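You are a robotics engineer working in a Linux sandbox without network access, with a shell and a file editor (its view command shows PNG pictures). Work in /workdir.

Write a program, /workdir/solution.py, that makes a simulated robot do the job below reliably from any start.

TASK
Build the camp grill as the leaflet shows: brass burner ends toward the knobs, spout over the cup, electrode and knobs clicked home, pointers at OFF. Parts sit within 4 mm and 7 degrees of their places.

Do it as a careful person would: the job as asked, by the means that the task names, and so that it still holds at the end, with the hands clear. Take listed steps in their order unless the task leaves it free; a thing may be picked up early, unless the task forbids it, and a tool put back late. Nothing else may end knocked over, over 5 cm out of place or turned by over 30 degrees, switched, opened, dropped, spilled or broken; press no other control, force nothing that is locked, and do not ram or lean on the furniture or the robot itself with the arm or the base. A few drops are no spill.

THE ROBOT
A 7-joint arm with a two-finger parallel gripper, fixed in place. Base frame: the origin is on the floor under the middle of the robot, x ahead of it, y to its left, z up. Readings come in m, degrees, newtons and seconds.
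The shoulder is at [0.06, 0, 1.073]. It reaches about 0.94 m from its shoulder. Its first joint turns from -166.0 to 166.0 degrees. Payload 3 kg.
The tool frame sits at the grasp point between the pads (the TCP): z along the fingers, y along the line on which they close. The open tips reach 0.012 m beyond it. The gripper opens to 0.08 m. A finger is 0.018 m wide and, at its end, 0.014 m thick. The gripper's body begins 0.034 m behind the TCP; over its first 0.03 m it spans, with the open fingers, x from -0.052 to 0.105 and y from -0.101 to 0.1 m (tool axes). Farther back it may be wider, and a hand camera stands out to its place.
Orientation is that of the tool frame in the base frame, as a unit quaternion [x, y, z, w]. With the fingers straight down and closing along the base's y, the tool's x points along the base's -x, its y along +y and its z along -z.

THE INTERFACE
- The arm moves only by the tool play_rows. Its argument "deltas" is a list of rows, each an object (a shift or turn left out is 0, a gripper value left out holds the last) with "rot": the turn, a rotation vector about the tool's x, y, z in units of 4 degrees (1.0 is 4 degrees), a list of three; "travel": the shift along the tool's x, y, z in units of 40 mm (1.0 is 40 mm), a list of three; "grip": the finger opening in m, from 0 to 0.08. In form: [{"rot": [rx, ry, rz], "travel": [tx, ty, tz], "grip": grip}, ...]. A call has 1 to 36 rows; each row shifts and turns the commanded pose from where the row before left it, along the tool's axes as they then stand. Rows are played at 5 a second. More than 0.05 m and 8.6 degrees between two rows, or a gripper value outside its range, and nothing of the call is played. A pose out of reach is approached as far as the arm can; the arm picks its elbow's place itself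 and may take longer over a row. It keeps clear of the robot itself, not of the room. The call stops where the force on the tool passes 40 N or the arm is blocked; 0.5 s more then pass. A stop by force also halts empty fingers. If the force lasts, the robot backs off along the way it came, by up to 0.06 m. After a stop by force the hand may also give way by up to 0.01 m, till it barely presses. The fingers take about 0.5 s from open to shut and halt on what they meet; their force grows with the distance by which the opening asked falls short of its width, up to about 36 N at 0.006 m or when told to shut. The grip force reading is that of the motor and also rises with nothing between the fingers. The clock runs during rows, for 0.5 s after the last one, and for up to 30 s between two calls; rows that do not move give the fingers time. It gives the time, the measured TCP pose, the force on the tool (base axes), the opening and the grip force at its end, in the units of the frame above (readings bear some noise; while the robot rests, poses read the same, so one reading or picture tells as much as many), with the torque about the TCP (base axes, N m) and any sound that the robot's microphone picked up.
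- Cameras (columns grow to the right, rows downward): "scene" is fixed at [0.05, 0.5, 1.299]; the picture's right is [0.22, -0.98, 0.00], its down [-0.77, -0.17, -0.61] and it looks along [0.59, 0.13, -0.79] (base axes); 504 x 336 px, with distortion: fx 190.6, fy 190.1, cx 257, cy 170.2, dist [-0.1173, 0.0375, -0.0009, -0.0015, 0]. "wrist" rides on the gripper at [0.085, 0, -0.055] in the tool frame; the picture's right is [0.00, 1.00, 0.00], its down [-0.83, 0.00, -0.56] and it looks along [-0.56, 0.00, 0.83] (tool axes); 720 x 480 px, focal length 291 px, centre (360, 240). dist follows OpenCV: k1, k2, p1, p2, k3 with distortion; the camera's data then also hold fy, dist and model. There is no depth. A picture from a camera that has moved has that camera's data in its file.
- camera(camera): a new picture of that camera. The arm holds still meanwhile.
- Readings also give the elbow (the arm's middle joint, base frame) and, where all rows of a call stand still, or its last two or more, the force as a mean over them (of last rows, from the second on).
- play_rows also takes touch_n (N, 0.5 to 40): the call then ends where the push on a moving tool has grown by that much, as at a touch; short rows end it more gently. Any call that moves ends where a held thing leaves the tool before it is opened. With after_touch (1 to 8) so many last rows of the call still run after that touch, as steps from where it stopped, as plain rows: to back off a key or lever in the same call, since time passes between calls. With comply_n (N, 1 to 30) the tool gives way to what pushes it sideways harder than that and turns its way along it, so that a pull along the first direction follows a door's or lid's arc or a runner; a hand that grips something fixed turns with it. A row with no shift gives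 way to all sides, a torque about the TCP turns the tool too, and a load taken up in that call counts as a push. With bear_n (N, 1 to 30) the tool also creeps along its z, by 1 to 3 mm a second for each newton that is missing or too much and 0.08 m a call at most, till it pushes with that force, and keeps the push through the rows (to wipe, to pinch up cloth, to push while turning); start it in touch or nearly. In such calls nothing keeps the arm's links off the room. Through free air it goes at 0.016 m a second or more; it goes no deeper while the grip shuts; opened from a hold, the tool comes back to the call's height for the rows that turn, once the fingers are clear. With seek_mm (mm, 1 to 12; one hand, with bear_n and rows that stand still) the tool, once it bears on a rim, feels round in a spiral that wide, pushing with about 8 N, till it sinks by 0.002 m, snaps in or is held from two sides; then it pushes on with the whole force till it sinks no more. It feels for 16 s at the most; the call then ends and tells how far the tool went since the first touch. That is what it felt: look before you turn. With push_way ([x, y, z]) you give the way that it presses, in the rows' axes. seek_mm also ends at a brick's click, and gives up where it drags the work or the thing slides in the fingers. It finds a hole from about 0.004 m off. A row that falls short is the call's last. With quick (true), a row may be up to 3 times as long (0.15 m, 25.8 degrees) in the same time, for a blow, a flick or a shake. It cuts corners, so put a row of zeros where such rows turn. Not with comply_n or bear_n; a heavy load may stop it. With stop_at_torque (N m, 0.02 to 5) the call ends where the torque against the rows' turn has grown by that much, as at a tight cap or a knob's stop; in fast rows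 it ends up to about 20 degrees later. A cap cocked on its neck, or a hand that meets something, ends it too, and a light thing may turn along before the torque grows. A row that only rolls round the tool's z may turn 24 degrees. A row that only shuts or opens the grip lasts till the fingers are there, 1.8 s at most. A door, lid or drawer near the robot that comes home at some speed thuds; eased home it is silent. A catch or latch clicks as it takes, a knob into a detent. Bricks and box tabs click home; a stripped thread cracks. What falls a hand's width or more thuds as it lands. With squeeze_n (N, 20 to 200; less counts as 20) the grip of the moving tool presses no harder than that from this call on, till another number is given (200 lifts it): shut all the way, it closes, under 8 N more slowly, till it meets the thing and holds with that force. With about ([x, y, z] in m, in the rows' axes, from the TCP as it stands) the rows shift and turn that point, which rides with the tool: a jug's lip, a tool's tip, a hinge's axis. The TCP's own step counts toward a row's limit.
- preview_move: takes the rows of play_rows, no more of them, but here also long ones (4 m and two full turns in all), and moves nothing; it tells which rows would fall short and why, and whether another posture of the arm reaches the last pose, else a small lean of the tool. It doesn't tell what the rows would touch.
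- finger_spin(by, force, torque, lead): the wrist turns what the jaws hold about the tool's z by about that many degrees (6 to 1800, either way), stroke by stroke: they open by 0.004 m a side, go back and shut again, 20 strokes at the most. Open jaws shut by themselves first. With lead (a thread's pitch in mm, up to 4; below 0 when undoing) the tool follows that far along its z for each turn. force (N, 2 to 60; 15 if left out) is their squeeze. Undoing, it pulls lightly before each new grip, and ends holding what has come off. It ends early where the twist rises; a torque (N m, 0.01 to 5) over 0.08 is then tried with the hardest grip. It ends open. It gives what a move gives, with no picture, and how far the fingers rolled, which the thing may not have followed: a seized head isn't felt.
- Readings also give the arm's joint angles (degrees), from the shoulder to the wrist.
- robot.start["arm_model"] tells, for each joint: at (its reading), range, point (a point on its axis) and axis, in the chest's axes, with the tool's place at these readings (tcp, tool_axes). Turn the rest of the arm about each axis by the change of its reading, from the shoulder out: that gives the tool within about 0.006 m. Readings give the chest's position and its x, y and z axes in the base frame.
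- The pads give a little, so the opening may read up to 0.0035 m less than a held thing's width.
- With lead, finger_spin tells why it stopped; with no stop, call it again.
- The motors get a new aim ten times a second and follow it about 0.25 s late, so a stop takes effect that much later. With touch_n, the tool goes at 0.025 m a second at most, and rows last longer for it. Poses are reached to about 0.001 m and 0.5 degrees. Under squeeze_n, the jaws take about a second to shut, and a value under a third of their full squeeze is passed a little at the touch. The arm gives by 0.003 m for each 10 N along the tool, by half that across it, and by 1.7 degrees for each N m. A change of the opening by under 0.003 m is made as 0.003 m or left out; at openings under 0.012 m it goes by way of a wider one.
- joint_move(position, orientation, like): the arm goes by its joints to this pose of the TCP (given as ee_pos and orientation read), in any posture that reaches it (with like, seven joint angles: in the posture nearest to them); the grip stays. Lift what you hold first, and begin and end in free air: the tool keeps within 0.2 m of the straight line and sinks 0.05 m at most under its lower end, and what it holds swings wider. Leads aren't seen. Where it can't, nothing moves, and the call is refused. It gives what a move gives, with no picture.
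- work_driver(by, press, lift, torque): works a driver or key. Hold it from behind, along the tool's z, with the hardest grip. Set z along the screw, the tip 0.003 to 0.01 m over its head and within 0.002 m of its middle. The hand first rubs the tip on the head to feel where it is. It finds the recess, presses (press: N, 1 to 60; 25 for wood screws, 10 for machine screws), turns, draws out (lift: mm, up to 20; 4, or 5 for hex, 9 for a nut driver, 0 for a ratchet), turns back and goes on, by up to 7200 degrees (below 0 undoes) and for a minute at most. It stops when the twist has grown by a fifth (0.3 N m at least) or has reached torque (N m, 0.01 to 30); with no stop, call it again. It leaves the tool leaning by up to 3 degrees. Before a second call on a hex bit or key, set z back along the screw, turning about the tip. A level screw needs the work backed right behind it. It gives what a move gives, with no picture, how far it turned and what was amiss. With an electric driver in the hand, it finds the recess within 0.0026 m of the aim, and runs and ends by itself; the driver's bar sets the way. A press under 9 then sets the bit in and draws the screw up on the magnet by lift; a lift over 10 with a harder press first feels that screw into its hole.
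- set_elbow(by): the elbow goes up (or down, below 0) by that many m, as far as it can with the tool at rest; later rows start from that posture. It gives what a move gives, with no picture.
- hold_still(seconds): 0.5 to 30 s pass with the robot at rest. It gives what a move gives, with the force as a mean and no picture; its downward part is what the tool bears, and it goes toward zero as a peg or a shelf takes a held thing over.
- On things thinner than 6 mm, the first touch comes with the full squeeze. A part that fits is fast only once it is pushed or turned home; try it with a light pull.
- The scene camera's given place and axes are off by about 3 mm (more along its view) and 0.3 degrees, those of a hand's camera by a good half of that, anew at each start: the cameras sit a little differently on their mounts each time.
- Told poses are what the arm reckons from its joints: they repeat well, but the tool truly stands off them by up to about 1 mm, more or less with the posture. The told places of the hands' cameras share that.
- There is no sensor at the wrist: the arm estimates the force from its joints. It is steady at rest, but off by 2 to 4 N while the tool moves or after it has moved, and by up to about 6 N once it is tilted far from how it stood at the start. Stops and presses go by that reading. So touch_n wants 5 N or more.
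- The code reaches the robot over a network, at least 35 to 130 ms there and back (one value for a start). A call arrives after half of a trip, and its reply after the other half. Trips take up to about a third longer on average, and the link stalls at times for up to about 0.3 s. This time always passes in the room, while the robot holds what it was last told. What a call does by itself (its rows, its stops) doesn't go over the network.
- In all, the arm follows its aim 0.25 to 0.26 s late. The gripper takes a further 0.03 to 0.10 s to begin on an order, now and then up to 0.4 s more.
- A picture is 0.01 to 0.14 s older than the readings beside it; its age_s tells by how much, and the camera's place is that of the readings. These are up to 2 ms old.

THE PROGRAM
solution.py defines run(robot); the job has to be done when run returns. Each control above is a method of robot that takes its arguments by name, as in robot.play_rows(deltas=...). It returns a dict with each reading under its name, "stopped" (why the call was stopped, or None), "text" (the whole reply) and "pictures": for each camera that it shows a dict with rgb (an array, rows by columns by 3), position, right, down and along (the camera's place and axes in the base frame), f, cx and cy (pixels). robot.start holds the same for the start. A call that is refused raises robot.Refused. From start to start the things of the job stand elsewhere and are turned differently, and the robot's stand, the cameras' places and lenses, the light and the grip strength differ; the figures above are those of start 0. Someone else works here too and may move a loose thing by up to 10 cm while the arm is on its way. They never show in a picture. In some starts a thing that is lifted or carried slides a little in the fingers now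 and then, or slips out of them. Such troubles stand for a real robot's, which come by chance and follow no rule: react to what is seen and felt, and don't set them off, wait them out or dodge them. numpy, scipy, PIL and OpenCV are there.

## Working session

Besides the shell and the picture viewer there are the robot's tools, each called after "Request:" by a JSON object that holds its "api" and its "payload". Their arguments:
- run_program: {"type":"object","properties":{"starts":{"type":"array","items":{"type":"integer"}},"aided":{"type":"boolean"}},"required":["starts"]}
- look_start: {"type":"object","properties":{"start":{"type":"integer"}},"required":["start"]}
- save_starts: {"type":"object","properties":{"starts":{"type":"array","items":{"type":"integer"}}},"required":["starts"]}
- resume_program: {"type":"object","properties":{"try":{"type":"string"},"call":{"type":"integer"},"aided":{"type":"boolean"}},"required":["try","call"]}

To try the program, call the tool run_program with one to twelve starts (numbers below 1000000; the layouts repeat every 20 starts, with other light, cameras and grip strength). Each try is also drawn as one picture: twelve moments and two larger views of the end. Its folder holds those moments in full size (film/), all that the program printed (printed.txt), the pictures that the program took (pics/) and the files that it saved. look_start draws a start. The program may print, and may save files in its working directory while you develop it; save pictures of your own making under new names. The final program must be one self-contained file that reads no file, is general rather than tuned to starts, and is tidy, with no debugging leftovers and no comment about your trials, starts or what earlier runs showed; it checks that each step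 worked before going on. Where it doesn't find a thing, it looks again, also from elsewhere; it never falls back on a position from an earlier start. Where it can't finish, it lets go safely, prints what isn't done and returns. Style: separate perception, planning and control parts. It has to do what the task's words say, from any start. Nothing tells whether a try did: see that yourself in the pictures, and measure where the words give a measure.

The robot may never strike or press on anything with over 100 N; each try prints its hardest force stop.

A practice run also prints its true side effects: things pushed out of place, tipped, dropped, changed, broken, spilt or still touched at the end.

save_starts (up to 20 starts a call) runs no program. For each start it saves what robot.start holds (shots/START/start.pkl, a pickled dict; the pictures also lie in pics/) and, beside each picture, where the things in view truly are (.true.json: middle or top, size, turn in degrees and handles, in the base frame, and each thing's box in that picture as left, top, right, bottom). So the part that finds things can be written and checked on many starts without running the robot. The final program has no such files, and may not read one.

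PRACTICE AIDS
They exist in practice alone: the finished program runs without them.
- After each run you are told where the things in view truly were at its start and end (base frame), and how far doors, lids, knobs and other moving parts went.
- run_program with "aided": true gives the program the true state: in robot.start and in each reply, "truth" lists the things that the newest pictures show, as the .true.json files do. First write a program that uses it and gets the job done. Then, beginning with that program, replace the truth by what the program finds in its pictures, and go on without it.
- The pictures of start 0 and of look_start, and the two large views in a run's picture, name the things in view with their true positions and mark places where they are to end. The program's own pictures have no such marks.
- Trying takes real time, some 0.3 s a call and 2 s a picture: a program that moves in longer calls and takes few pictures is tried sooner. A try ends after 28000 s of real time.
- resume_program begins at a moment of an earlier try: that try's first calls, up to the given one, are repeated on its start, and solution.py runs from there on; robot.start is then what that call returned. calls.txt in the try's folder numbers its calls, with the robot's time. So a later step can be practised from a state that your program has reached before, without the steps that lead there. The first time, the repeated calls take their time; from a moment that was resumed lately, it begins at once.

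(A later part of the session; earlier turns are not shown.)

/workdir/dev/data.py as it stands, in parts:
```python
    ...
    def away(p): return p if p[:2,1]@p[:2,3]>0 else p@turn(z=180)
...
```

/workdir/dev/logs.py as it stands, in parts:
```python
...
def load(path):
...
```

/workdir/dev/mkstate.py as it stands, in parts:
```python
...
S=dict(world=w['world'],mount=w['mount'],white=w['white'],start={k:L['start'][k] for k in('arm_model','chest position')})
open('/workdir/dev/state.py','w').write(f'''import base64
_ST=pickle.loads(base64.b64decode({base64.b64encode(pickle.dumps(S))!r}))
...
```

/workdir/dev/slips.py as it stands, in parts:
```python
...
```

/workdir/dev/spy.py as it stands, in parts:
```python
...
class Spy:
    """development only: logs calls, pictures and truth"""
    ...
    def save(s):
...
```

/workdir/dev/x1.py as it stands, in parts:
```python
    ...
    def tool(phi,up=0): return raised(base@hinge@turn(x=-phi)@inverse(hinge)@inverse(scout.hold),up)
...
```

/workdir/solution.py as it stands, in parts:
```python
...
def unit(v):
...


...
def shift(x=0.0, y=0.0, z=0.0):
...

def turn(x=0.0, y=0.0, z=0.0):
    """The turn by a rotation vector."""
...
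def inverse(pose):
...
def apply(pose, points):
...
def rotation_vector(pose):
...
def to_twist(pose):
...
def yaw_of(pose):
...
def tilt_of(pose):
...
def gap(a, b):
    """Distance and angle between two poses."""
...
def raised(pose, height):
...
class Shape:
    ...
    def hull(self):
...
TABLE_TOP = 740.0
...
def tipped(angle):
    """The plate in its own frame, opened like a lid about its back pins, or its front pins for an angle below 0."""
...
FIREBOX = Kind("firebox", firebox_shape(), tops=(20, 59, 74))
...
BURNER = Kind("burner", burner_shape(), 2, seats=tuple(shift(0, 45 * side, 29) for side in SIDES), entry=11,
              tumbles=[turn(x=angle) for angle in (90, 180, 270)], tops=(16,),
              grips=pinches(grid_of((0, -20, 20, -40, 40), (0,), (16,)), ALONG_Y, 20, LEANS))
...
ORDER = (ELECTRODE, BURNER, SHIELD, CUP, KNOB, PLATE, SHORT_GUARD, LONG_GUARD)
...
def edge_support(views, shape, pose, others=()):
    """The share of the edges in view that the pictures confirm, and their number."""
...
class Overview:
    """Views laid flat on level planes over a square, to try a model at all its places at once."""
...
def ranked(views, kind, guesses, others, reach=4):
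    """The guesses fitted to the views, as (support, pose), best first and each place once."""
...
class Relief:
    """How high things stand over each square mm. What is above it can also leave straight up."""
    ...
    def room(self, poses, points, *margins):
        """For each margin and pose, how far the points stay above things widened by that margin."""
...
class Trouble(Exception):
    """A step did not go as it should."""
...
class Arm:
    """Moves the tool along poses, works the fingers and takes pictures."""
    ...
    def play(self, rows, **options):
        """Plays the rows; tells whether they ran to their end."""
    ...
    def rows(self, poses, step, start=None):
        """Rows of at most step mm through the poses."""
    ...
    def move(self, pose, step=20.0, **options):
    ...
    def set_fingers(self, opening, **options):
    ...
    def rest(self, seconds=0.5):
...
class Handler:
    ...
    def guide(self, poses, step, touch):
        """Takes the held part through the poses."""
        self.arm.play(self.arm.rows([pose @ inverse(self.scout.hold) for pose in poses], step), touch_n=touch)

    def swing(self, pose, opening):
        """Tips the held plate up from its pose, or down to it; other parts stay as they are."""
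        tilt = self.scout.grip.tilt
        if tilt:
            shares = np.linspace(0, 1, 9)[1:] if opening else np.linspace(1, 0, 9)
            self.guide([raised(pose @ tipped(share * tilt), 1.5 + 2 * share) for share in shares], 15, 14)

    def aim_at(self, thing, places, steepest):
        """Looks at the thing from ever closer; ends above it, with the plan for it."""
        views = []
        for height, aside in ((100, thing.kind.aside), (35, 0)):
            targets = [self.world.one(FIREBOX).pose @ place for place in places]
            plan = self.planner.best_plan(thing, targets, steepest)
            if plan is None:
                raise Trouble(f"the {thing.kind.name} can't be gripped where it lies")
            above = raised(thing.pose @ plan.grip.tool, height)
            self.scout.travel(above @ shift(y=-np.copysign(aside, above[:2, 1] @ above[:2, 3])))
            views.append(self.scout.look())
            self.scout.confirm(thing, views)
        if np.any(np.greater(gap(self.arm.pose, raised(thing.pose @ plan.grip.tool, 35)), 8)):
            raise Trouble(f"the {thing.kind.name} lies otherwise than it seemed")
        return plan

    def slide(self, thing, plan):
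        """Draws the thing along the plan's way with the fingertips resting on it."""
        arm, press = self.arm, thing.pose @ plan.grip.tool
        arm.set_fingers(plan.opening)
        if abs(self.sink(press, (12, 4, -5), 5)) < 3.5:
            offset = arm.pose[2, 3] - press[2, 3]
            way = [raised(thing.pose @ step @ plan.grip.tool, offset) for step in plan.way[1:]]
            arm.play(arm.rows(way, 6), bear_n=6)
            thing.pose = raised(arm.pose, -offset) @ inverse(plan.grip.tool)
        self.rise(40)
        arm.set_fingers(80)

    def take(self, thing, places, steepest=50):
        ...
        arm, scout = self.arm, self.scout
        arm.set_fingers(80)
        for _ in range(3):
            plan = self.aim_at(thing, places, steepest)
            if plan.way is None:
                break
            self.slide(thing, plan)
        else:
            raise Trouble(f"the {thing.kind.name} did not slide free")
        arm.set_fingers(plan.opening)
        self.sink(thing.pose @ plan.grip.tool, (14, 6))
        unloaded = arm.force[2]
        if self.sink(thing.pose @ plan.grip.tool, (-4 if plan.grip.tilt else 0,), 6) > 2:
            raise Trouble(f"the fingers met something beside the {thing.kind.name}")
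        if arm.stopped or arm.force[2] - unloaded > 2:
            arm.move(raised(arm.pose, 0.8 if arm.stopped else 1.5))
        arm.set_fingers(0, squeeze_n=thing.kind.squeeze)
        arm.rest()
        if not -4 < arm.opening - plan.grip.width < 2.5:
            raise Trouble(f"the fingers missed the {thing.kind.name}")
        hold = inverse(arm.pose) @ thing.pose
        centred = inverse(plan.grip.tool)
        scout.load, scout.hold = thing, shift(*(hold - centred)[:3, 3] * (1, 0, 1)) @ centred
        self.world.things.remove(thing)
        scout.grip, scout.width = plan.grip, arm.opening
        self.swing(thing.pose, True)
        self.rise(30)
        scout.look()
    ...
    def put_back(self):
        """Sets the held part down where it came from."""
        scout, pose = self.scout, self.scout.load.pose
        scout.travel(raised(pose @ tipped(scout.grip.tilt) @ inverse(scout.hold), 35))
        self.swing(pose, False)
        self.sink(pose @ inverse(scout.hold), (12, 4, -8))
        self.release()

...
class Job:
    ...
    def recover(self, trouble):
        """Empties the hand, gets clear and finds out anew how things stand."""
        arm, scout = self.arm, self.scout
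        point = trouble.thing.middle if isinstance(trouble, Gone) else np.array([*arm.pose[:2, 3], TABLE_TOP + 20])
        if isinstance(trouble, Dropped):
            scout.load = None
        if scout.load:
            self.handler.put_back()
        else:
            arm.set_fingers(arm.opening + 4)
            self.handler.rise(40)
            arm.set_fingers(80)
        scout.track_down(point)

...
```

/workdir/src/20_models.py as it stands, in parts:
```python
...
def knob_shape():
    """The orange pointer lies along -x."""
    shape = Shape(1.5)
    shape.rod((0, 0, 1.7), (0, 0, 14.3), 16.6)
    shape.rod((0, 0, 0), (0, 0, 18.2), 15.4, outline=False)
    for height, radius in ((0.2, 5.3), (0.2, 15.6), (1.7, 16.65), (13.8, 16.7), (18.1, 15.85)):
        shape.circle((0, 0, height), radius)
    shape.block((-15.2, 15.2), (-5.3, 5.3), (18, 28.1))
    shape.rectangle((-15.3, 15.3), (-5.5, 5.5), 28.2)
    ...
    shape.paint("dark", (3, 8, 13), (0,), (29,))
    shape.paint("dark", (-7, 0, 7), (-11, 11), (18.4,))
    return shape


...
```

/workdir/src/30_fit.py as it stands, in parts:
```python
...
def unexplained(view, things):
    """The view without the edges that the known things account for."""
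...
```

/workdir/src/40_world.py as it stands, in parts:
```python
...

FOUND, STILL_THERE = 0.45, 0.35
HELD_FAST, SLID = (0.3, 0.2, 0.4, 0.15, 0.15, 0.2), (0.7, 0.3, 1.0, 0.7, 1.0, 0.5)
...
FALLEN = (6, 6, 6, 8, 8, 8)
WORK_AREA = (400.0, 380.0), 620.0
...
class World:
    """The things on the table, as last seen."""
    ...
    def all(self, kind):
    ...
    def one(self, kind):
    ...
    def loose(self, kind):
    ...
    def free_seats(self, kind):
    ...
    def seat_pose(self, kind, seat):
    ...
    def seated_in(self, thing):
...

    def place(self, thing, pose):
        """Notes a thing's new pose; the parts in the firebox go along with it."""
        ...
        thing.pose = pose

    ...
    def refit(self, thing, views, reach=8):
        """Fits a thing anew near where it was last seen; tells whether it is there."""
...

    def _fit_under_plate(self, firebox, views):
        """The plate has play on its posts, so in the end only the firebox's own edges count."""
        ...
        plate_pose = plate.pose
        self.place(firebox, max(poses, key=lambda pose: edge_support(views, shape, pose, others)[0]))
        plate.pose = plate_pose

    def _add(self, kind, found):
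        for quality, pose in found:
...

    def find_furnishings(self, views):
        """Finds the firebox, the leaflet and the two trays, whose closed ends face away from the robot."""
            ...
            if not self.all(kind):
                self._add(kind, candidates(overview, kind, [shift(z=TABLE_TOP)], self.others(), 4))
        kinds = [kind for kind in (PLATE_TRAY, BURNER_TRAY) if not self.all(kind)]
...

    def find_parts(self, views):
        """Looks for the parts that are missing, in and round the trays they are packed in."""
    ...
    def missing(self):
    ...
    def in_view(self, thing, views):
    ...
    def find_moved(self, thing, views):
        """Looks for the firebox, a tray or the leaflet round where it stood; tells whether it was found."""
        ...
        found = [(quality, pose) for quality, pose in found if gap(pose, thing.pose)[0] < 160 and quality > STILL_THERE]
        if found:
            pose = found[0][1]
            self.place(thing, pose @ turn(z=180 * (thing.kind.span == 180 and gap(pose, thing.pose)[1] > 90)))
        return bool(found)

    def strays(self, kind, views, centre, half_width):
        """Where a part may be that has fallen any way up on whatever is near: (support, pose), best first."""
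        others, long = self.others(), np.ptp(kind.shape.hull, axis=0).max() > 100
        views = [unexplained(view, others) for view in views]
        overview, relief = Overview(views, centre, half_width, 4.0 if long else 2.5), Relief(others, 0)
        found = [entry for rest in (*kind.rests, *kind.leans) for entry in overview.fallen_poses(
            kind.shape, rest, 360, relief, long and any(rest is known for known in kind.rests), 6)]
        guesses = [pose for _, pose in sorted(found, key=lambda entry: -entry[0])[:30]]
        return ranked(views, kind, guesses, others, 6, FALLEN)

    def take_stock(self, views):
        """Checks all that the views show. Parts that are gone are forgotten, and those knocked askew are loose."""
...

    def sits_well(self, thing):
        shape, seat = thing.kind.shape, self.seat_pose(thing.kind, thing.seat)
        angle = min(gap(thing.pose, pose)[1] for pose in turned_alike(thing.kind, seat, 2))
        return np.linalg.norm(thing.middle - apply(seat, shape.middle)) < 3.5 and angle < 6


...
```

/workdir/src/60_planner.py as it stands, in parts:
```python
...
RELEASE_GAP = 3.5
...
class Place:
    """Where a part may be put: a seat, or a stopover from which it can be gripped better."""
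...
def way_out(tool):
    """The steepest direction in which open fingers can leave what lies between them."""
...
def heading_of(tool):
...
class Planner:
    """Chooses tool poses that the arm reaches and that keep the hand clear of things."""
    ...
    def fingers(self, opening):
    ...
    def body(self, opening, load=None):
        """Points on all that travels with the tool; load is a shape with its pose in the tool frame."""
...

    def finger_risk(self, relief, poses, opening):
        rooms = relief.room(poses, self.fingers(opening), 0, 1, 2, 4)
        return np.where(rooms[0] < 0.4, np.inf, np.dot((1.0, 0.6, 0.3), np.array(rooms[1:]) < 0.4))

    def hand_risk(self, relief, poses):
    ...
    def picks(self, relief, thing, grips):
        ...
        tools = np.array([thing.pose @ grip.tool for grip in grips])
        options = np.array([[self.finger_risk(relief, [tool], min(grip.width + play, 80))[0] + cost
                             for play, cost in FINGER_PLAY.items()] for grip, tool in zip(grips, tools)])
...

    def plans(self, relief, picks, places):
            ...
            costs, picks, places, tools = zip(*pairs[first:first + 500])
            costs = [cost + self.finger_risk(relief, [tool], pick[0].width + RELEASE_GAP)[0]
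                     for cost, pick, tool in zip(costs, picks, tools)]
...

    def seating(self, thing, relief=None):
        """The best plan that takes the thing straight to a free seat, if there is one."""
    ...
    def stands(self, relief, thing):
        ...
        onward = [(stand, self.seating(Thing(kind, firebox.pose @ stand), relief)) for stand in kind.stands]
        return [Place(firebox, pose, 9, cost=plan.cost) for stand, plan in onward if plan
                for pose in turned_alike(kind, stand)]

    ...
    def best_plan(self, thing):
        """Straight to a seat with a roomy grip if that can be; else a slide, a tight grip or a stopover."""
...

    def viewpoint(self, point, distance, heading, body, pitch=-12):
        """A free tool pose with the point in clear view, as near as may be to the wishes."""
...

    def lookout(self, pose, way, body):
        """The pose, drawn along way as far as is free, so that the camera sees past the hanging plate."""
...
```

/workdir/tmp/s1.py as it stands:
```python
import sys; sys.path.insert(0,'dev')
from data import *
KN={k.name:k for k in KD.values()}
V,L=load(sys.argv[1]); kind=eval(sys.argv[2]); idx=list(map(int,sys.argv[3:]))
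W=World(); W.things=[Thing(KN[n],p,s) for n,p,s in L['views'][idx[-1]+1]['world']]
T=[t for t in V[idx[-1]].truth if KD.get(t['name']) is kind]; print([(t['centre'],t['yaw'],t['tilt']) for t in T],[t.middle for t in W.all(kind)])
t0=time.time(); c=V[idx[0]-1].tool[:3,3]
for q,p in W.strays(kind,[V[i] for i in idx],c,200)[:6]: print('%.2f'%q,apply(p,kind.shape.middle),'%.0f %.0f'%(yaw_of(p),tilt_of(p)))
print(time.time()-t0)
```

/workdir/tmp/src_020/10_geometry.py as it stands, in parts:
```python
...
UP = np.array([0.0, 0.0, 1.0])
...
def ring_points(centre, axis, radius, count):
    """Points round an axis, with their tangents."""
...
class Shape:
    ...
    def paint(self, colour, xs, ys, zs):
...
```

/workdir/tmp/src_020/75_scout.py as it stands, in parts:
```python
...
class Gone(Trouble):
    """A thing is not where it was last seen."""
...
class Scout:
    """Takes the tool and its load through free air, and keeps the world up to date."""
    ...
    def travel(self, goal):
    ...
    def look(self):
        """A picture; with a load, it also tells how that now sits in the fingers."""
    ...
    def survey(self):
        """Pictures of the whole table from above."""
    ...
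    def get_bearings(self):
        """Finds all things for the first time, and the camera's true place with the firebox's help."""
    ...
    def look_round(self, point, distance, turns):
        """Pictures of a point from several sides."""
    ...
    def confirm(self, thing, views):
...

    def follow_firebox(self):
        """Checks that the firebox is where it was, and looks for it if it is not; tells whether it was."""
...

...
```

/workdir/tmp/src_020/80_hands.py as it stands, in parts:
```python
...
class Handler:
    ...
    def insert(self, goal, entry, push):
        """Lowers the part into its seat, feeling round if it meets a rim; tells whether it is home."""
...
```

```bash
cd /workdir && python3 - <<'E'
import sys; sys.path.insert(0,'/workdir/dev'); from ed import sub
sub('20_models.py','''    shape.paint("dark", (-7, 0, 7), (-11, 11), (18.4,))
''','''    shape.paint("dark", (-7, 0, 7), (-11, 11), (0, 18.4))
    shape.paints.append(("dark", ring_points((0, 0, 8), UP, 16.6, 8)[0]))
''')
E
python3 tmp/s2.py; python3 tmp/s1.py 020_start12 KNOB 54 55 56; python3 dev/slips.py 013 014 020
```

```text
support true 0.6229126015869348 (np.float64(0.6229126015869348), 734) 0.74164 False
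0.82 [424.75 287.25 813.2 ] 131 0
0.75 [357.25 309.75 828.25] -65 0
0.72 [477.25 329.75 813.14] 147 0
0.69 [334.75 327.25 826.3 ] -49 0

1.36 [424.75 292.25 813.08] -62 131
1.26 [349.75 309.75 825.41] -37 131
1.24 [397.25 379.75 825.04] 137 131
1.23 [367.25 299.75 827.42] 74 131

1.37 [424.75 289.75 813.08] 137 131
1.25 [477.25 327.25 813.03] -124 131
1.24 [357.25 314.75 822.64] -50 131
1.23 [469.75 339.75 813.04] -37 131

1.38 [427.25 294.75 813.19] 110 180
1.18 [354.75 312.25 823.98] -47 180
1.15 [342.25 322.25 826.27] 31 180
1.13 [407.25 364.75 825.18] 63 180

1.08 [319.75 379.75 776.32] 129 90
0.98 [414.75 317.25 815.19] -141 90
0.97 [339.75 327.25 828.25] 141 90
0.94 [394.75 397.25 827.11] 141 90

[([0.426, 0.291, 0.814], -47.0, 131), ([-0.021, 0.544, 0.758], 128.0, 0)] [array([-20.63, 543.24, 758.4 ])]
0.63 [426.13 292.12 815.15] 132 132
0.17 [448.67 328.58 830.54] 3 175
0.15 [315.35 384.8  774.3 ] 134 89
0.12 [443.67 306.54 833.86] 93 93
0.11 [476.52 326.22 811.07] -135 136
0.09 [355.9  311.21 824.6 ] -47 171
11.826415061950684
013_start12 grip# 2 call 93 w20 dt 5.7 moved [-7. 16. 90.] at [473. 115. 850.] None
    013_start12 grips 2
014_start17 grip# 1 call 56 w12 dt 8.3 moved [209. -60.  91.] at [243. 407. 865.] None
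    014_start17 grips 1
    014_start6 grips 7
    020_start0 grips 1
    020_start1 grips 16
020_start12 grip# 7 call 308 w11 dt 14.2 moved [ 540. -266.  106.] at [455. 320. 881.] None
    020_start12 grips 8
    020_start4 grips 0
```

```bash
cd /workdir && cat > src/80_hands.py <<'E'
# ----------------------------------------------------------------------------
# Control: taking, sliding and putting
# ----------------------------------------------------------------------------

class Handler:
    """Takes parts and puts them down."""

    def __init__(self, scout):
        self.scout = scout
        self.arm, self.world, self.planner = scout.arm, scout.world, scout.planner

    def sink(self, goal, heights, touch=7, way=UP):
        """Comes down in stages, each of which takes out the error left; tells how far short a touch stopped it."""
        for height in heights:
            left = (self.arm.pose - goal)[:3, 3] @ way - height
            if left > -2 and not self.arm.move(shift(*height * way) @ goal, np.clip(left / 6, 1.2, 5), touch_n=touch):
                break
        return (self.arm.pose - goal)[:3, 3] @ way

    def rise(self, goal, way=UP):
        """Eases off along way, and goes on to the goal."""
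        clear = shift(*15 * way) @ self.arm.pose
        self.arm.play(self.arm.rows([clear], 4) + self.arm.rows([goal], 12, clear))

    def withdraw(self, opening):
        """Lets go with the fingers at this opening, and opens them fully once they are clear."""
        self.arm.set_fingers(opening)
        self.rise(self.planner.standoff(self.arm.pose, 60), way_out(self.arm.pose))
        self.arm.set_fingers(80)

    def guide(self, poses, step, touch):
        """Takes the held part through the poses."""
        self.arm.play(self.arm.rows([self.tool_for(pose) for pose in poses], step), touch_n=touch)

    def swing(self, pose, opening):
        """Tips the held plate up from its pose, or down to it; other parts stay as they are."""
        tilt = self.scout.grip.tilt
        if tilt:
            shares = np.linspace(0, 1, 9)[1:] if opening else np.linspace(1, 0, 9)
            self.guide([raised(pose @ tipped(share * tilt), 1.5 + 2 * share) for share in shares], 15, 14)

    def tool_for(self, pose):
        return pose @ inverse(self.scout.hold)

    def plan_for(self, thing):
        plan = self.planner.best_plan(thing)
        if plan is None:
            raise Trouble(f"the {thing.kind.name} can't be gripped where it lies")
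        return plan

    def aim_at(self, thing):
        """Looks at the thing from ever closer; ends just above it, with the plan for it."""
        views, plan = [], self.plan_for(thing)
        for distance, aside in ((100, thing.kind.aside), (35, 0), (35, 0)):
            pose = self.planner.standoff(thing.pose @ plan.grip.tool, distance, aside)
            if len(views) > 1 and max(gap(self.arm.pose, pose)) < 8:
                return plan
            self.scout.travel(pose)
            views.append(self.scout.look())
            self.scout.confirm(thing, views)
            plan = self.plan_for(thing)
        self.scout.travel(self.planner.standoff(thing.pose @ plan.grip.tool, 35))
        return plan

    def slide(self, thing, plan):
        """Draws the thing along the plan's way with the fingertips resting on it."""
        arm, press = self.arm, thing.pose @ plan.grip.tool
        arm.set_fingers(plan.opening)
        if abs(self.sink(press, (12, 4, -5), 5)) < 3.5:
            offset = arm.pose[2, 3] - press[2, 3]
            way = [raised(thing.pose @ step @ plan.grip.tool, offset) for step in plan.way[1:]]
            arm.play(arm.rows(way, 6), bear_n=6)
            thing.pose = raised(arm.pose, -offset) @ inverse(plan.grip.tool)
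        self.withdraw(plan.opening)

    def close_on(self, thing, plan):
        """Brings the fingers round the thing and shuts them."""
        arm, goal = self.arm, thing.pose @ plan.grip.tool
        way = way_out(goal)
        arm.set_fingers(plan.opening)
        self.sink(goal, (14, 6), way=way)
        unloaded = arm.force @ way
        if self.sink(goal, (-4,) if plan.grip.bottoms else (0, 0), 6, way) > 2:
            raise Trouble(f"the fingers met something beside the {thing.kind.name}")
        if arm.force @ way - unloaded > 2 or (arm.stopped and plan.grip.tilt):
            arm.move(shift(*(0.8 if arm.stopped else 1.5) * way) @ arm.pose)
        arm.set_fingers(0, squeeze_n=thing.kind.squeeze)
        arm.rest()
        if not -4 < arm.opening - plan.grip.width < 2.5:
            raise Trouble(f"the fingers missed the {thing.kind.name}")

    def take(self, thing):
        """Picks the thing up; tells where it is to go."""
        arm, scout = self.arm, self.scout
        for _ in range(3):
            plan = self.aim_at(thing)
            if plan.way is None:
                break
            self.slide(thing, plan)
        else:
            raise Trouble(f"the {thing.kind.name} did not slide free")
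        self.close_on(thing, plan)
        hold, centred = inverse(arm.pose) @ thing.pose, inverse(plan.grip.tool)
        scout.load, scout.hold = thing, shift(*(hold - centred)[:3, 3] * (1, 0, 1)) @ centred
        scout.grip, scout.width = plan.grip, arm.opening
        self.world.things.remove(thing)
        self.swing(thing.pose, True)
        self.rise(raised(arm.pose, 30))
        scout.look()
        return plan.place

    def hover(self, place):
        """The tool pose that has the held part over the place, clear of the host and the parts in it."""
        host = self.world.base_of(place.host)
        top = max(apply(thing.pose, thing.kind.shape.hull)[:, 2].max() for thing in [host, *self.world.seated_in(host)])
        bottom = apply(place.pose, self.scout.load.kind.shape.hull)[:, 2].min()
        return raised(self.tool_for(place.pose @ tipped(self.scout.grip.tilt)), max(place.entry + 30, top + 15 - bottom))

    def put(self, place):
        """Brings the held part to the place and lets go of it there."""
        scout, kind, tilt = self.scout, self.scout.load.kind, self.scout.grip.tilt
        host, to_seat = self.world.base_of(place.host), place.seat is not None
        for _ in range(4):
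            above = self.hover(place)
            scout.travel(self.planner.lookout(above, np.sign(tilt) * place.pose[:3, 1], scout.body()) if tilt else above)
            if not scout.follow(host):
                continue
            scout.travel(self.hover(place))
            self.sink(self.tool_for(place.pose @ tipped(tilt)), (place.entry + 18, place.entry + 10))
            self.world.refresh(host, [scout.look()])
            self.swing(place.pose, False)
            self.guide([place.pose @ pose for pose in kind.way_in if to_seat], 1.5, 12)
            if self.lower(self.tool_for(place.pose), place.entry, kind.push * to_seat):
                return self.release()
            self.swing(place.pose, True)
            self.rise(raised(self.arm.pose, place.entry + 15))
        raise Trouble(f"the {kind.name} did not go in")

    def lower(self, goal, entry, push):
        """Lowers the part into its guides, feeling round if it meets a rim; tells whether it is home."""
        arm, clicks = self.arm, self.arm.clicks
        if not entry:
            return self.sink(goal, (6, 2, -6), 5) < 10
        down = (-goal[2, :3]).tolist()
        if self.sink(goal, (entry + 5, entry + 1, 3, -5)) > max(entry - 3, 3.5):
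            arm.play([{}] * 8, bear_n=push or 8, seek_mm=3, push_way=down)
        if push and arm.clicks == clicks:
            arm.play([{}] * 8, bear_n=push, push_way=down)
        return -4 < arm.pose[2, 3] - goal[2, 3] < max(3, entry / 3) and (not push or arm.clicks > clicks)

    def put_back(self):
        """Sets the held part down where it came from."""
        pose = self.scout.load.pose
        self.scout.travel(raised(self.tool_for(pose @ tipped(self.scout.grip.tilt)), 35))
        self.swing(pose, False)
        self.sink(self.tool_for(pose), (12, 4, -8))
        self.release()

    def release(self):
        arm, scout = self.arm, self.scout
        thing, scout.load = scout.load, None
        thing.pose = arm.pose @ scout.hold
        self.world.things.append(thing)
        self.withdraw(max(scout.grip.width, arm.opening) + RELEASE_GAP + 1.5)
E
cat > src/90_job.py <<'E'
# ----------------------------------------------------------------------------
# The job
# ----------------------------------------------------------------------------

MOST_MOVES, MOST_TROUBLES = 36, 14


class Job:
    def __init__(self, robot):
        self.arm, self.world = Arm(robot), World()
        self.planner = Planner(self.arm.kinematics, self.world)
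        self.scout = Scout(self.arm, self.world, self.planner)
        self.handler = Handler(self.scout)
        self.failures = (Trouble, robot.Refused)
        self.moves = 0

    def next_part(self, kind):
        """A loose part of the kind: one that lies in the grill's way, or else the easiest."""
        def rank(thing):
            plan = self.planner.seating(thing)
            return thing not in self.world.lying_on(self.world.one(FIREBOX)), plan.cost if plan else np.inf

        if not self.world.loose(kind):
            raise Trouble(f"no {kind.name} was found")
        return min(self.world.loose(kind), key=rank)

    def advance(self, thing):
        """Takes a part to its seat, or to a stopover on the way there, and checks the outcome."""
        world = self.world
        self.moves += 1
        place = self.handler.take(thing)
        self.handler.put(place)
        views = [self.scout.look()]
        world.refresh(world.base_of(place.host), views)
        thing.seat = place.seat
        if not world.as_noted(thing, views):
            raise Gone(thing)
        print(f"{thing.kind.name} {'set down for a better grip' if thing.seat is None else 'in place'}")

    def empty_hand(self):
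        if self.scout.load:
            self.handler.put_back()
        else:
            self.handler.withdraw(self.arm.opening + 4)

    def recover(self, trouble):
        """Empties the hand, gets clear and finds out anew how things stand."""
        point = trouble.thing.middle if isinstance(trouble, Gone) else np.array([*self.arm.pose[:2, 3], TABLE_TOP + 20])
        if isinstance(trouble, Dropped):
            self.scout.load = None
        self.empty_hand()
        self.scout.track_down(point)

    def undone(self):
        return [kind for kind in ORDER if self.world.free_seats(kind)]

    def inspect(self):
        """Looks the grill over from three sides; parts that don't sit right are loose again."""
        self.scout.take_stock(self.scout.look_round(self.world.one(FIREBOX).middle, 230, (-70, 70, 0)))
        if self.undone():
            raise Trouble(f"the {self.undone()[0].name} is out of place")

    def build(self):
        """Works through the leaflet's steps; tells whether all are done."""
        trouble = None
        for _ in range(MOST_TROUBLES):
            try:
                if not self.world.all(FIREBOX):
                    self.scout.get_bearings()
                elif trouble:
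                    self.recover(trouble)
                while self.undone():
                    if self.moves == MOST_MOVES:
                        return False
                    self.advance(self.next_part(self.undone()[0]))
                self.inspect()
                return True
            except self.failures as error:
                print(error)
                trouble = error
                if isinstance(error, Dropped):
                    self.scout.load = None
        return False

    def give_up(self):
        """Sets down what is held and takes the hand away."""
        try:
            if self.world.all(FIREBOX):
                self.empty_hand()
        except self.failures as error:
            print(error)
        print("not done:", ", ".join(kind.name for kind in self.undone()) or "the last check")


def run(robot):
    job = Job(robot)
    if job.build():
        print("the grill is built")
    else:
        job.give_up()
E
python3 - <<'E'
import sys; sys.path.insert(0,'/workdir/dev'); from ed import sub
sub('90_job.py','''        if isinstance(trouble, Dropped):
            self.scout.load = None
        self.empty_hand()''','''        self.empty_hand()''')
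s=open('/workdir/src/75_scout.py').read()
s=s[:s.index('    def follow_firebox')]+'''    def follow(self, host):
        """Checks that a thing is where it was, and looks for it if it is not; tells whether it was."""
        views = [self.look()]
        if not self.world.in_view(host, views) or self.world.refit(host, views):
            return True
        self.arm.move(raised(self.arm.pose, 60))
        if host.kind.grips or not self.world.find_moved(host, [*views, self.look()]):
            raise Gone(host)
        return False

    def take_stock(self, views):
        """Checks all that the views show, and looks closer at what seems amiss.

        A part that is gone is forgotten, and one that is off its seat is loose again.
        """
        world = self.world
        for thing in sorted(world.things, key=lambda thing: bool(thing.kind.grips)):
            if not world.in_view(thing, views) or world.as_noted(thing, views):
                continue
            if not thing.kind.grips:
                world.find_moved(thing, views)
                continue
            close = self.look_round(thing.middle, 150, (-45, 45)) if thing.seat is not None else views
            if thing.seat is not None:
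                world.refresh(world.one(FIREBOX), close)
            if not world.refit(thing, close):
                world.things.remove(thing)
            elif not world.sits_well(thing):
                thing.seat = None

    def search(self, views, centre, half_width):
        """Looks for the missing parts in the views; a doubtful find is looked at from close by."""
        world = self.world
        for kind in world.missing():
            for quality, pose in world.strays(kind, views, centre, half_width)[:3]:
                if kind in world.missing() and quality > WORTH_A_LOOK:
                    close = [] if quality > SURELY_FOUND else self.look_round(apply(pose, kind.shape.middle), 150, (-45, 45))
                    world.add(kind, world.judge(kind, [*close, *views], [pose]))

    def track_down(self, point):
        """Brings the world up to date round a point, and over the whole table if a part is still missing."""
        world = self.world
        views = self.look_round(point, 220, (0, -75, 75))
        self.take_stock(views)
        self.search(views, point, 200)
        if world.missing():
            views = self.survey()
            self.take_stock(views)
            world.find_furnishings(views)
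            world.find_parts(views)
            self.search(views, WORK_AREA[0], 500)
'''
open('/workdir/src/75_scout.py','w').write(s)
s=open('/workdir/src/40_world.py').read()
a=s.index('    def take_stock'); b=s.index('    def sits_well')
s=s[:a]+'''    def as_noted(self, thing, views):
        return self.refit(thing, views) and self.sits_well(thing)

'''+s[b:]
s=s.replace('self._add(','self.add(').replace('def _add(','def add(')
open('/workdir/src/40_world.py','w').write(s)
sub('40_world.py','''    def sits_well(self, thing):
''','''    def sits_well(self, thing):
        """Whether a part that was seated is still near enough to its seat."""
        if thing.seat is None:
            return True
''')
sub('40_world.py','FOUND, STILL_THERE = 0.45, 0.35','SURELY_FOUND, FOUND, STILL_THERE, WORTH_A_LOOK = 0.55, 0.45, 0.35, 0.22')
sub('40_world.py','''    def place(self, thing, pose):''','''    def base_of(self, thing):
        return thing if thing.seat is None else self.one(FIREBOX)

    def lying_on(self, thing):
        """The loose parts whose middles are over the thing."""
        low, high = thing.kind.shape.hull.min(0), thing.kind.shape.hull.max(0) + (0, 0, 100)
        middles = {part: apply(inverse(thing.pose), part.middle) for part in self.things
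                   if part.kind.grips and part.seat is None and part is not thing}
        return [part for part, middle in middles.items() if ((middle > low) & (middle < high)).all()]

    def place(self, thing, pose):''')
sub('40_world.py','''    def _fit_under_plate(''','''    def refresh(self, thing, views):
        """Takes out a small error in a thing's pose, if the views show enough of it."""
        if self.in_view(thing, views):
            self.refit(thing, views, 4)

    def _fit_under_plate(''')
sub('40_world.py','''        self.place(firebox, max(poses, key=lambda pose: edge_support(views, shape, pose, others)[0]))
''','''        self.place(firebox, max(poses, key=lambda pose: edge_support(views, shape, pose, others)[0]
                                - 0.02 * gap(pose, firebox.pose)[0]))
''')
sub('40_world.py','''        if found:
            pose = found[0][1]
            self.place(thing, pose @ turn(z=180 * (thing.kind.span == 180 and gap(pose, thing.pose)[1] > 90)))
''','''        if found:
            pose = found[0][1] @ turn(z=180 * (thing.kind.span == 180 and gap(found[0][1], thing.pose)[1] > 90))
            for part in self.lying_on(thing):
                part.pose = pose @ inverse(thing.pose) @ part.pose
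            self.place(thing, pose)
''')
sub('40_world.py','''        views = [unexplained(view, others) for view in views]
        overview, relief = Overview(views, centre, half_width, 4.0 if long else 2.5), Relief(others, 0)
''','''        overview = Overview([unexplained(view, others) for view in views], centre, half_width, 4.0 if long else 2.5)
        relief = Relief(others, 0)
''')
sub('40_world.py','''        guesses = [pose for _, pose in sorted(found, key=lambda entry: -entry[0])[:30]]
        return ranked(views, kind, guesses, others, 6, FALLEN)
''','''        return self.judge(kind, views, [pose for _, pose in sorted(found, key=lambda entry: -entry[0])[:50]])

    def judge(self, kind, views, guesses):
        """Fits guesses at a fallen part to the edges that no known thing accounts for."""
        others = self.others()
        return ranked([unexplained(view, others) for view in views], kind, guesses, others, 6, FALLEN)
''')
sub('60_planner.py','''    def finger_risk(self, relief, poses, opening):
        rooms = relief.room(poses, self.fingers(opening), 0, 1, 2, 4)
        return np.where(rooms[0] < 0.4, np.inf, np.dot((1.0, 0.6, 0.3), np.array(rooms[1:]) < 0.4))
''','''    def finger_risk(self, relief, tool, opening):
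        """How near the fingers come to things at this pose and on their way out."""
        way = way_out(tool)
        poses = [shift(*step * way) @ tool for step in ((0, 15, 30) if way[2] < 0.99 else (0,))]
        tight = relief.room(poses, self.fingers(opening), 0, 1, 2, 4).min(1) < 0.4
        return np.inf if tight[0] else np.dot((1.0, 0.6, 0.3), tight[1:])
''')
sub('60_planner.py','self.finger_risk(relief, [tool], min(grip.width + play, 80))[0] + cost','self.finger_risk(relief, tool, min(grip.width + play, 80)) + cost')
sub('60_planner.py','self.finger_risk(relief, [tool], pick[0].width + RELEASE_GAP)[0]','self.finger_risk(relief, tool, pick[0].width + RELEASE_GAP)')
sub('60_planner.py','Place(firebox, pose, 9, cost=plan.cost)','Place(firebox, pose, kind.entry * kind.round, cost=plan.cost)')
sub('60_planner.py','''    def viewpoint(self''','''    def standoff(self, tool, distance, aside=0):
        """The tool drawn back and to its upper or nearer side, and raised till the open hand is clear."""
        side = tool[:3, 1] * np.sign(tool[:3, 1] @ (5 * UP - unit(tool[:3, 3] * (1, 1, 0))))
        pose = shift(*distance * way_out(tool) + aside * side) @ tool
        return raised(pose, max(0, 4 - self.relief().room([pose], self.body(80), 3).min()))

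    def viewpoint(self''')
E
cat > dev/trace.py <<'E'
import traceback
_LOG=[]
def _say(*a):
    _LOG.append(f'[{len(_S.calls)}|v{len(_S.views)-1}] '+' '.join(str(x) for x in a))
np.set_printoptions(precision=1,suppress=True,linewidth=200)
def _wrap(cls,name,after=None,before=None):
    f=getattr(cls,name)
    def g(self,*a,**k):
        b=before(self,*a,**k) if before else None
        r=f(self,*a,**k)
        if after: after(self,r,b,*a,**k)
        return r
    setattr(cls,name,g)
_wrap(World,'refit',before=lambda s,t,*a,**k:t.pose.copy(),after=lambda s,r,b,t,*a,**k:_say('refit',t.kind.name,'%.2f'%t.support,to_twist(inverse(b)@t.pose),'z%.1f'%t.pose[2,3]))
def _look_after(s,r,b):
    _S.views[-1]['world']=[(t.kind.name,t.pose.copy(),t.seat) for t in s.world.things]
    if s.load:
        _S.views[-1]['load']=(s.load.kind.name,s.hold.copy(),b)
        _say('hold','%.2f'%s.load.support,to_twist(s.hold@inverse(b)),'o%.1f'%s.arm.opening,'F',s.arm.force)
_wrap(Scout,'look',before=lambda s:None if s.hold is None else s.hold.copy(),after=_look_after)
_wrap(Handler,'sink',after=lambda s,r,b,goal,h,*a,**k:_say('sink',h[-1],'err',(s.arm.pose-goal)[:3,3],rotation_vector(inverse(goal)@s.arm.pose),'F',s.arm.force,str(s.arm.stopped)[:30]))
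_wrap(Handler,'swing',after=lambda s,r,b,p,o:s.scout.grip.tilt and _say('swing',o,s.scout.grip.tilt,to_twist(inverse(p)@s.arm.pose@s.scout.hold),'o%.1f'%s.arm.opening,'F',s.arm.force,str(s.arm.stopped)[:30]))
_wrap(Handler,'guide',after=lambda s,r,b,p,*a:len(p)==5 and _say('guide',to_twist(inverse(p[-1])@s.arm.pose@s.scout.hold),'F',s.arm.force,str(s.arm.stopped)[:30]))
_wrap(Planner,'best_plan',after=lambda s,r,b,t,*a:_say('plan',t.kind.name,r and ('%.1f o%.1f w%.1f'%(r.cost,r.opening,r.grip.width),r.grip.tool[:3,3],'h%.0f'%heading_of(t.pose@r.grip.tool),'p%.0f'%(180-tilt_of(t.pose@r.grip.tool)),r.way and len(r.way),r.place and (r.place.host.kind.name,r.place.seat,round(tilt_of(r.place.pose))))))
_wrap(Handler,'close_on',after=lambda s,r,b,t,p:_say('closed o%.1f'%s.arm.opening,'F',s.arm.force))
_wrap(Handler,'lower',after=lambda s,r,b,g,*a:_say('lower',r,'short %.1f'%(s.arm.pose[2,3]-g[2,3]),'clicks',s.arm.clicks))
_wrap(Scout,'travel',after=lambda s,r,b,*a:abs(s.arm.joints[2])>25 and _say('q',s.arm.joints.round().astype(int)))
def _truth(kind=None): return [(t['centre'],t['yaw'],t['tilt']) for t in _S.truth or [] if t['name'].split()[-1] in kind.name+' tube'*(kind is BURNER)]
_wrap(World,'strays',after=lambda s,r,b,k,*a:_say('stray',k.name,[('%.2f'%q,apply(p,k.shape.middle),'%.0f %.0f'%(yaw_of(p),tilt_of(p))) for q,p in r[:3]],'TRUE',_truth(k)))
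_wrap(World,'find_moved',after=lambda s,r,b,t,*a:_say('moved',t.kind.name,r,t.pose[:3,3]))
_wrap(Job,'recover',before=lambda s,t:_say('RECOVER',t,s.scout.load and s.scout.load.kind.name,s.arm.pose[:3,3],s.arm.stopped))
def _inst(s,r,b,t):
    if t.seat is not None: _say('seat',t.kind.name,apply(inverse(s.world.seat_pose(t.kind,t.seat)),t.middle)-t.kind.shape.middle)
_wrap(Job,'advance',after=_inst)
MOST_TROUBLES=6
_print=print
def print(*a):
    _say('>>',*a)
_run=run
def run(robot):
    global _S
    _S=Spy(robot); t0=time.process_time()
    try: _run(_S)
    except Exception: _say(traceback.format_exc()); _print(traceback.format_exc()[-300:])
    finally:
        _print([l.split('>> ')[1] for l in _LOG if '>> ' in l and 'in place' not in l][:9])
        _say('cpu %.0f'%(time.process_time()-t0)); open('trace.txt','w').write('\n'.join(_LOG)+'\n'); _S.save()
E
cat tmp/t10.py; python3 dev/build.py dev/spy.py dev/trace.py && python3 -c "import solution" && python3 -m pyflakes solution.py 2>&1 | head
```

```text
import sys; sys.path.insert(0,'dev')
from data import *
cv2.setNumThreads(1)
st=pickle.load(open('shots/0/start.pkl','rb')); K=Kinematics(st['arm_model'],st['chest position'])
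for s in map(int,sys.argv[1:]):
    W=layout_full(s); P=Planner(K,W); t=W.one(ELECTRODE)
    if not t or tilt_of(t.pose)<45: continue
    t.pose[2,3]+=750.5-t.middle[2]
    for flip in (0,1):
        t0=time.time()
        if flip: t.pose=half_turned(t.kind.shape,t.pose)
        p=P.best_plan(t)
        if p:
            g=ON_ITS_SIDE@p.grip.tool
            o='%s c%.1f play%.0f w%.1f'%(p.place.host.kind.name,p.cost,p.opening-p.grip.width,p.grip.width)+f' at {g[:3,3]-(0,0,12)} h{heading_of(g):.0f}'
        print(s,flip,o if p else 'NONE','%.0fs'%(time.time()-t0),flush=True)
python3.13: No module named pyflakes
```

Request:
{"api": "run_program", "payload": {"starts": [0,2,4,10], "aided": true}}

```text
start 0: the program ran to its end; ended at 452 s after 264 calls; force stops 0; side effects: none; picture: runs/021_start0/film.png
truly, at the start (base frame, m): camp grill firebox middle [0.476, 0.411, 0.781], turned -140.0 degrees; burner tube middle [0.621, 0.098, 0.752], turned -45.0 degrees; flame shield middle [0.7, 0.177, 0.753], turned -45.0 degrees; burner tube middle [0.657, 0.134, 0.752], turned -45.0 degrees; flame shield middle [0.75, 0.226, 0.753], turned -45.0 degrees; long wind guard middle [0.359, 0.747, 0.778], turned -45.0 degrees; short wind guard middle [0.8, 0.305, 0.778], turned -45.0 degrees; short wind guard middle [0.803, 0.251, 0.778], turned -45.0 degrees; small grease cup middle [0.224, 0.49, 0.762], turned -45.0 degrees; small cooking plate middle [0.266, 0.655, 0.759], turned -45.0 degrees; camp grill knob middle [0.092, 0.622, 0.758], turned -45.0 degrees; camp grill knob middle [0.137, 0.577, 0.758], turned -45.0 degrees; white spark electrode middle [0.16, 0.538, 0.75], turned 22.0 degrees
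truly, at the end (base frame, m): camp grill firebox middle [0.476, 0.411, 0.781], turned -140.0 degrees; burner tube middle [0.621, 0.098, 0.752], turned -45.0 degrees; flame shield middle [0.7, 0.177, 0.753], turned -45.0 degrees; burner tube middle [0.657, 0.134, 0.752], turned -45.0 degrees; flame shield middle [0.75, 0.226, 0.753], turned -45.0 degrees; long wind guard middle [0.367, 0.761, 0.778], turned -45.0 degrees; short wind guard middle [0.8, 0.305, 0.778], turned -45.0 degrees; short wind guard middle [0.803, 0.251, 0.778], turned -45.0 degrees; small grease cup middle [0.23, 0.503, 0.762], turned -46.0 degrees; small cooking plate middle [0.271, 0.667, 0.759], turned -45.0 degrees; camp grill knob middle [0.098, 0.637, 0.758], turned -46.0 degrees; camp grill knob middle [0.144, 0.589, 0.758], turned -45.0 degrees; white spark electrode middle [0.18, 0.537, 0.75], turned 52.0 degrees; camp grill plate tray middle [0.266, 0.662, 0.751], turned -45.0 degrees
['the fingers missed the electrode', 'the fingers missed the electrode', 'the fingers missed the electrode', 'the fingers missed the electrode', 'the fingers missed the electrode', 'the fingers missed the electrode', 'not done: electrode, burner, flame shield, grease cup, knob, cooking plate, short wind guard, long wind guard']

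start 2: the program ran to its end; ended at 203 s after 120 calls; force stops 0; side effects: none; picture: runs/021_start2/film.png
truly, at the start (base frame, m): camp grill firebox middle [0.364, 0.297, 0.781], turned -43.0 degrees; burner tube middle [0.515, -0.009, 0.752], turned -45.0 degrees; flame shield middle [0.594, 0.071, 0.753], turned -45.0 degrees; burner tube middle [0.551, 0.027, 0.752], turned -45.0 degrees; flame shield middle [0.643, 0.12, 0.753], turned -45.0 degrees; long wind guard middle [0.248, 0.644, 0.778], turned -44.0 degrees; short wind guard middle [0.694, 0.199, 0.778], turned -45.0 degrees; short wind guard middle [0.697, 0.145, 0.778], turned -45.0 degrees; small grease cup middle [0.118, 0.385, 0.762], turned -44.0 degrees; small cooking plate middle [0.063, 0.624, 0.761], turned -46.0 degrees; camp grill knob middle [-0.016, 0.515, 0.758], turned -44.0 degrees; camp grill knob middle [0.03, 0.471, 0.758], turned -44.0 degrees; white spark electrode middle [0.064, 0.412, 0.75], turned -147.0 degrees; camp grill plate tray middle [0.149, 0.543, 0.751], turned -44.0 degrees; camp grill leaflet middle [0.627, 0.523, 0.873], turned -50.0 degrees
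truly, at the end (base frame, m): camp grill firebox middle [0.364, 0.297, 0.781], turned -43.0 degrees; burner tube middle [0.515, -0.009, 0.752], turned -45.0 degrees; flame shield middle [0.594, 0.071, 0.753], turned -45.0 degrees; burner tube middle [0.551, 0.027, 0.752], turned -45.0 degrees; flame shield middle [0.643, 0.12, 0.753], turned -45.0 degrees; long wind guard middle [0.248, 0.644, 0.778], turned -44.0 degrees; short wind guard middle [0.694, 0.199, 0.778], turned -45.0 degrees; short wind guard middle [0.697, 0.145, 0.778], turned -45.0 degrees; small grease cup middle [0.118, 0.385, 0.762], turned -44.0 degrees; small cooking plate middle [0.063, 0.624, 0.761], turned -46.0 degrees; camp grill knob middle [-0.016, 0.515, 0.758], turned -44.0 degrees; camp grill knob middle [0.03, 0.471, 0.758], turned -44.0 degrees; white spark electrode middle [0.064, 0.412, 0.75], turned -147.0 degrees; camp grill plate tray middle [0.149, 0.543, 0.751], turned -44.0 degrees; camp grill leaflet middle [0.627, 0.523, 0.873], turned -50.0 degrees
["the electrode can't be gripped where it lies", "the electrode can't be gripped where it lies", "the electrode can't be gripped where it lies", "the electrode can't be gripped where it lies", "the electrode can't be gripped where it lies", "the electrode can't be gripped where it lies", 'not done: electrode, burner, flame shield, grease cup, knob, cooking plate, short wind guard, long wind guard']

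start 4: the program ran to its end; ended at 905 s after 632 calls; force stops 1, the hardest at 40 N; side effects: none; picture: runs/021_start4/film.png
truly, at the start (base frame, m): camp grill firebox middle [0.402, 0.337, 0.781], turned -45.0 degrees; burner tube middle [0.55, 0.027, 0.752], turned -45.0 degrees; flame shield middle [0.629, 0.106, 0.753], turned -45.0 degrees; burner tube middle [0.586, 0.063, 0.752], turned -45.0 degrees; flame shield middle [0.679, 0.156, 0.753], turned -45.0 degrees; long wind guard middle [0.288, 0.677, 0.778], turned -45.0 degrees; short wind guard middle [0.73, 0.235, 0.778], turned -45.0 degrees; short wind guard middle [0.732, 0.18, 0.778], turned -45.0 degrees; small grease cup middle [0.211, 0.456, 0.762], turned 20.0 degrees; small cooking plate middle [0.145, 0.65, 0.76], turned 133.0 degrees; camp grill knob middle [0.037, 0.551, 0.758], turned -28.0 degrees; camp grill knob middle [0.066, 0.506, 0.758], turned -45.0 degrees; white spark electrode middle [0.097, 0.481, 0.75], turned -56.0 degrees; burner tray middle [0.643, 0.12, 0.751], turned -45.0 degrees
truly, at the end (base frame, m): camp grill firebox middle [0.402, 0.337, 0.781], turned -45.0 degrees; long wind guard middle [0.465, 0.438, 0.834], turned -45.0 degrees; short wind guard middle [0.487, 0.279, 0.834], turned 46.0 degrees; short wind guard middle [0.306, 0.456, 0.834], turned 42.0 degrees; small grease cup middle [0.313, 0.284, 0.787], turned -45.0 degrees; small cooking plate middle [0.39, 0.363, 0.829], turned -45.0 degrees; camp grill knob middle [0.481, 0.221, 0.816], turned -45.0 degrees; camp grill knob middle [0.545, 0.285, 0.816], turned -45.0 degrees; camp grill leaflet middle [0.623, 0.587, 0.873], turned -35.0 degrees; burner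 tray middle [0.643, 0.12, 0.751], turned -45.0 degrees; camp grill plate tray middle [0.188, 0.577, 0.751], turned -45.0 degrees
['electrode set down for a better grip', 'electrode set down for a better grip', 'the long wind guard is not where it was', 'the grill is built']

start 10: the program ran to its end; ended at 1200 s after 766 calls; force stops 1, the hardest at 40 N; side effects: none; picture: runs/021_start10/film.png
truly, at the start (base frame, m): camp grill firebox middle [0.475, 0.339, 0.781], turned -48.0 degrees; burner tube middle [0.621, 0.027, 0.752], turned -45.0 degrees; flame shield middle [0.7, 0.106, 0.753], turned -45.0 degrees; burner tube middle [0.657, 0.063, 0.752], turned -45.0 degrees; flame shield middle [0.75, 0.156, 0.753], turned -45.0 degrees; long wind guard middle [0.359, 0.677, 0.778], turned -45.0 degrees; short wind guard middle [0.8, 0.235, 0.778], turned -45.0 degrees; short wind guard middle [0.803, 0.18, 0.778], turned -45.0 degrees; small grease cup middle [0.224, 0.419, 0.762], turned -45.0 degrees; small cooking plate middle [0.266, 0.584, 0.759], turned -45.0 degrees; camp grill knob middle [0.087, 0.568, 0.758], turned 81.0 degrees; camp grill knob middle [0.137, 0.506, 0.758], turned -45.0 degrees; white spark electrode middle [0.155, 0.466, 0.75], turned -157.0 degrees
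truly, at the end (base frame, m): camp grill firebox middle [0.501, 0.362, 0.781], turned -55.0 degrees; flame shield middle [0.536, 0.421, 0.801], turned -55.0 degrees; flame shield middle [0.462, 0.369, 0.801], turned -55.0 degrees; long wind guard middle [0.362, 0.684, 0.778], turned -45.0 degrees; short wind guard middle [0.8, 0.235, 0.778], turned -45.0 degrees; short wind guard middle [0.802, 0.18, 0.778], turned -45.0 degrees; small grease cup middle [0.403, 0.326, 0.787], turned -55.0 degrees; small cooking plate middle [0.24, 0.568, 0.759], turned -49.0 degrees; camp grill knob middle [0.557, 0.233, 0.816], turned -55.0 degrees; camp grill knob middle [0.631, 0.285, 0.816], turned -55.0 degrees; white spark electrode middle [0.5, 0.395, 0.784], turned 167.0 degrees; camp grill plate tray middle [0.261, 0.584, 0.751], turned -45.0 degrees
['the fingers missed the electrode', 'the fingers missed the electrode', 'electrode set down for a better grip', 'electrode set down for a better grip', 'the grease cup did not go in', 'the cooking plate did not go in', 'a part slipped from the fingers', 'the arm was stopped on its way', 'not done: cooking plate, short wind guard, long wind guard']
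```

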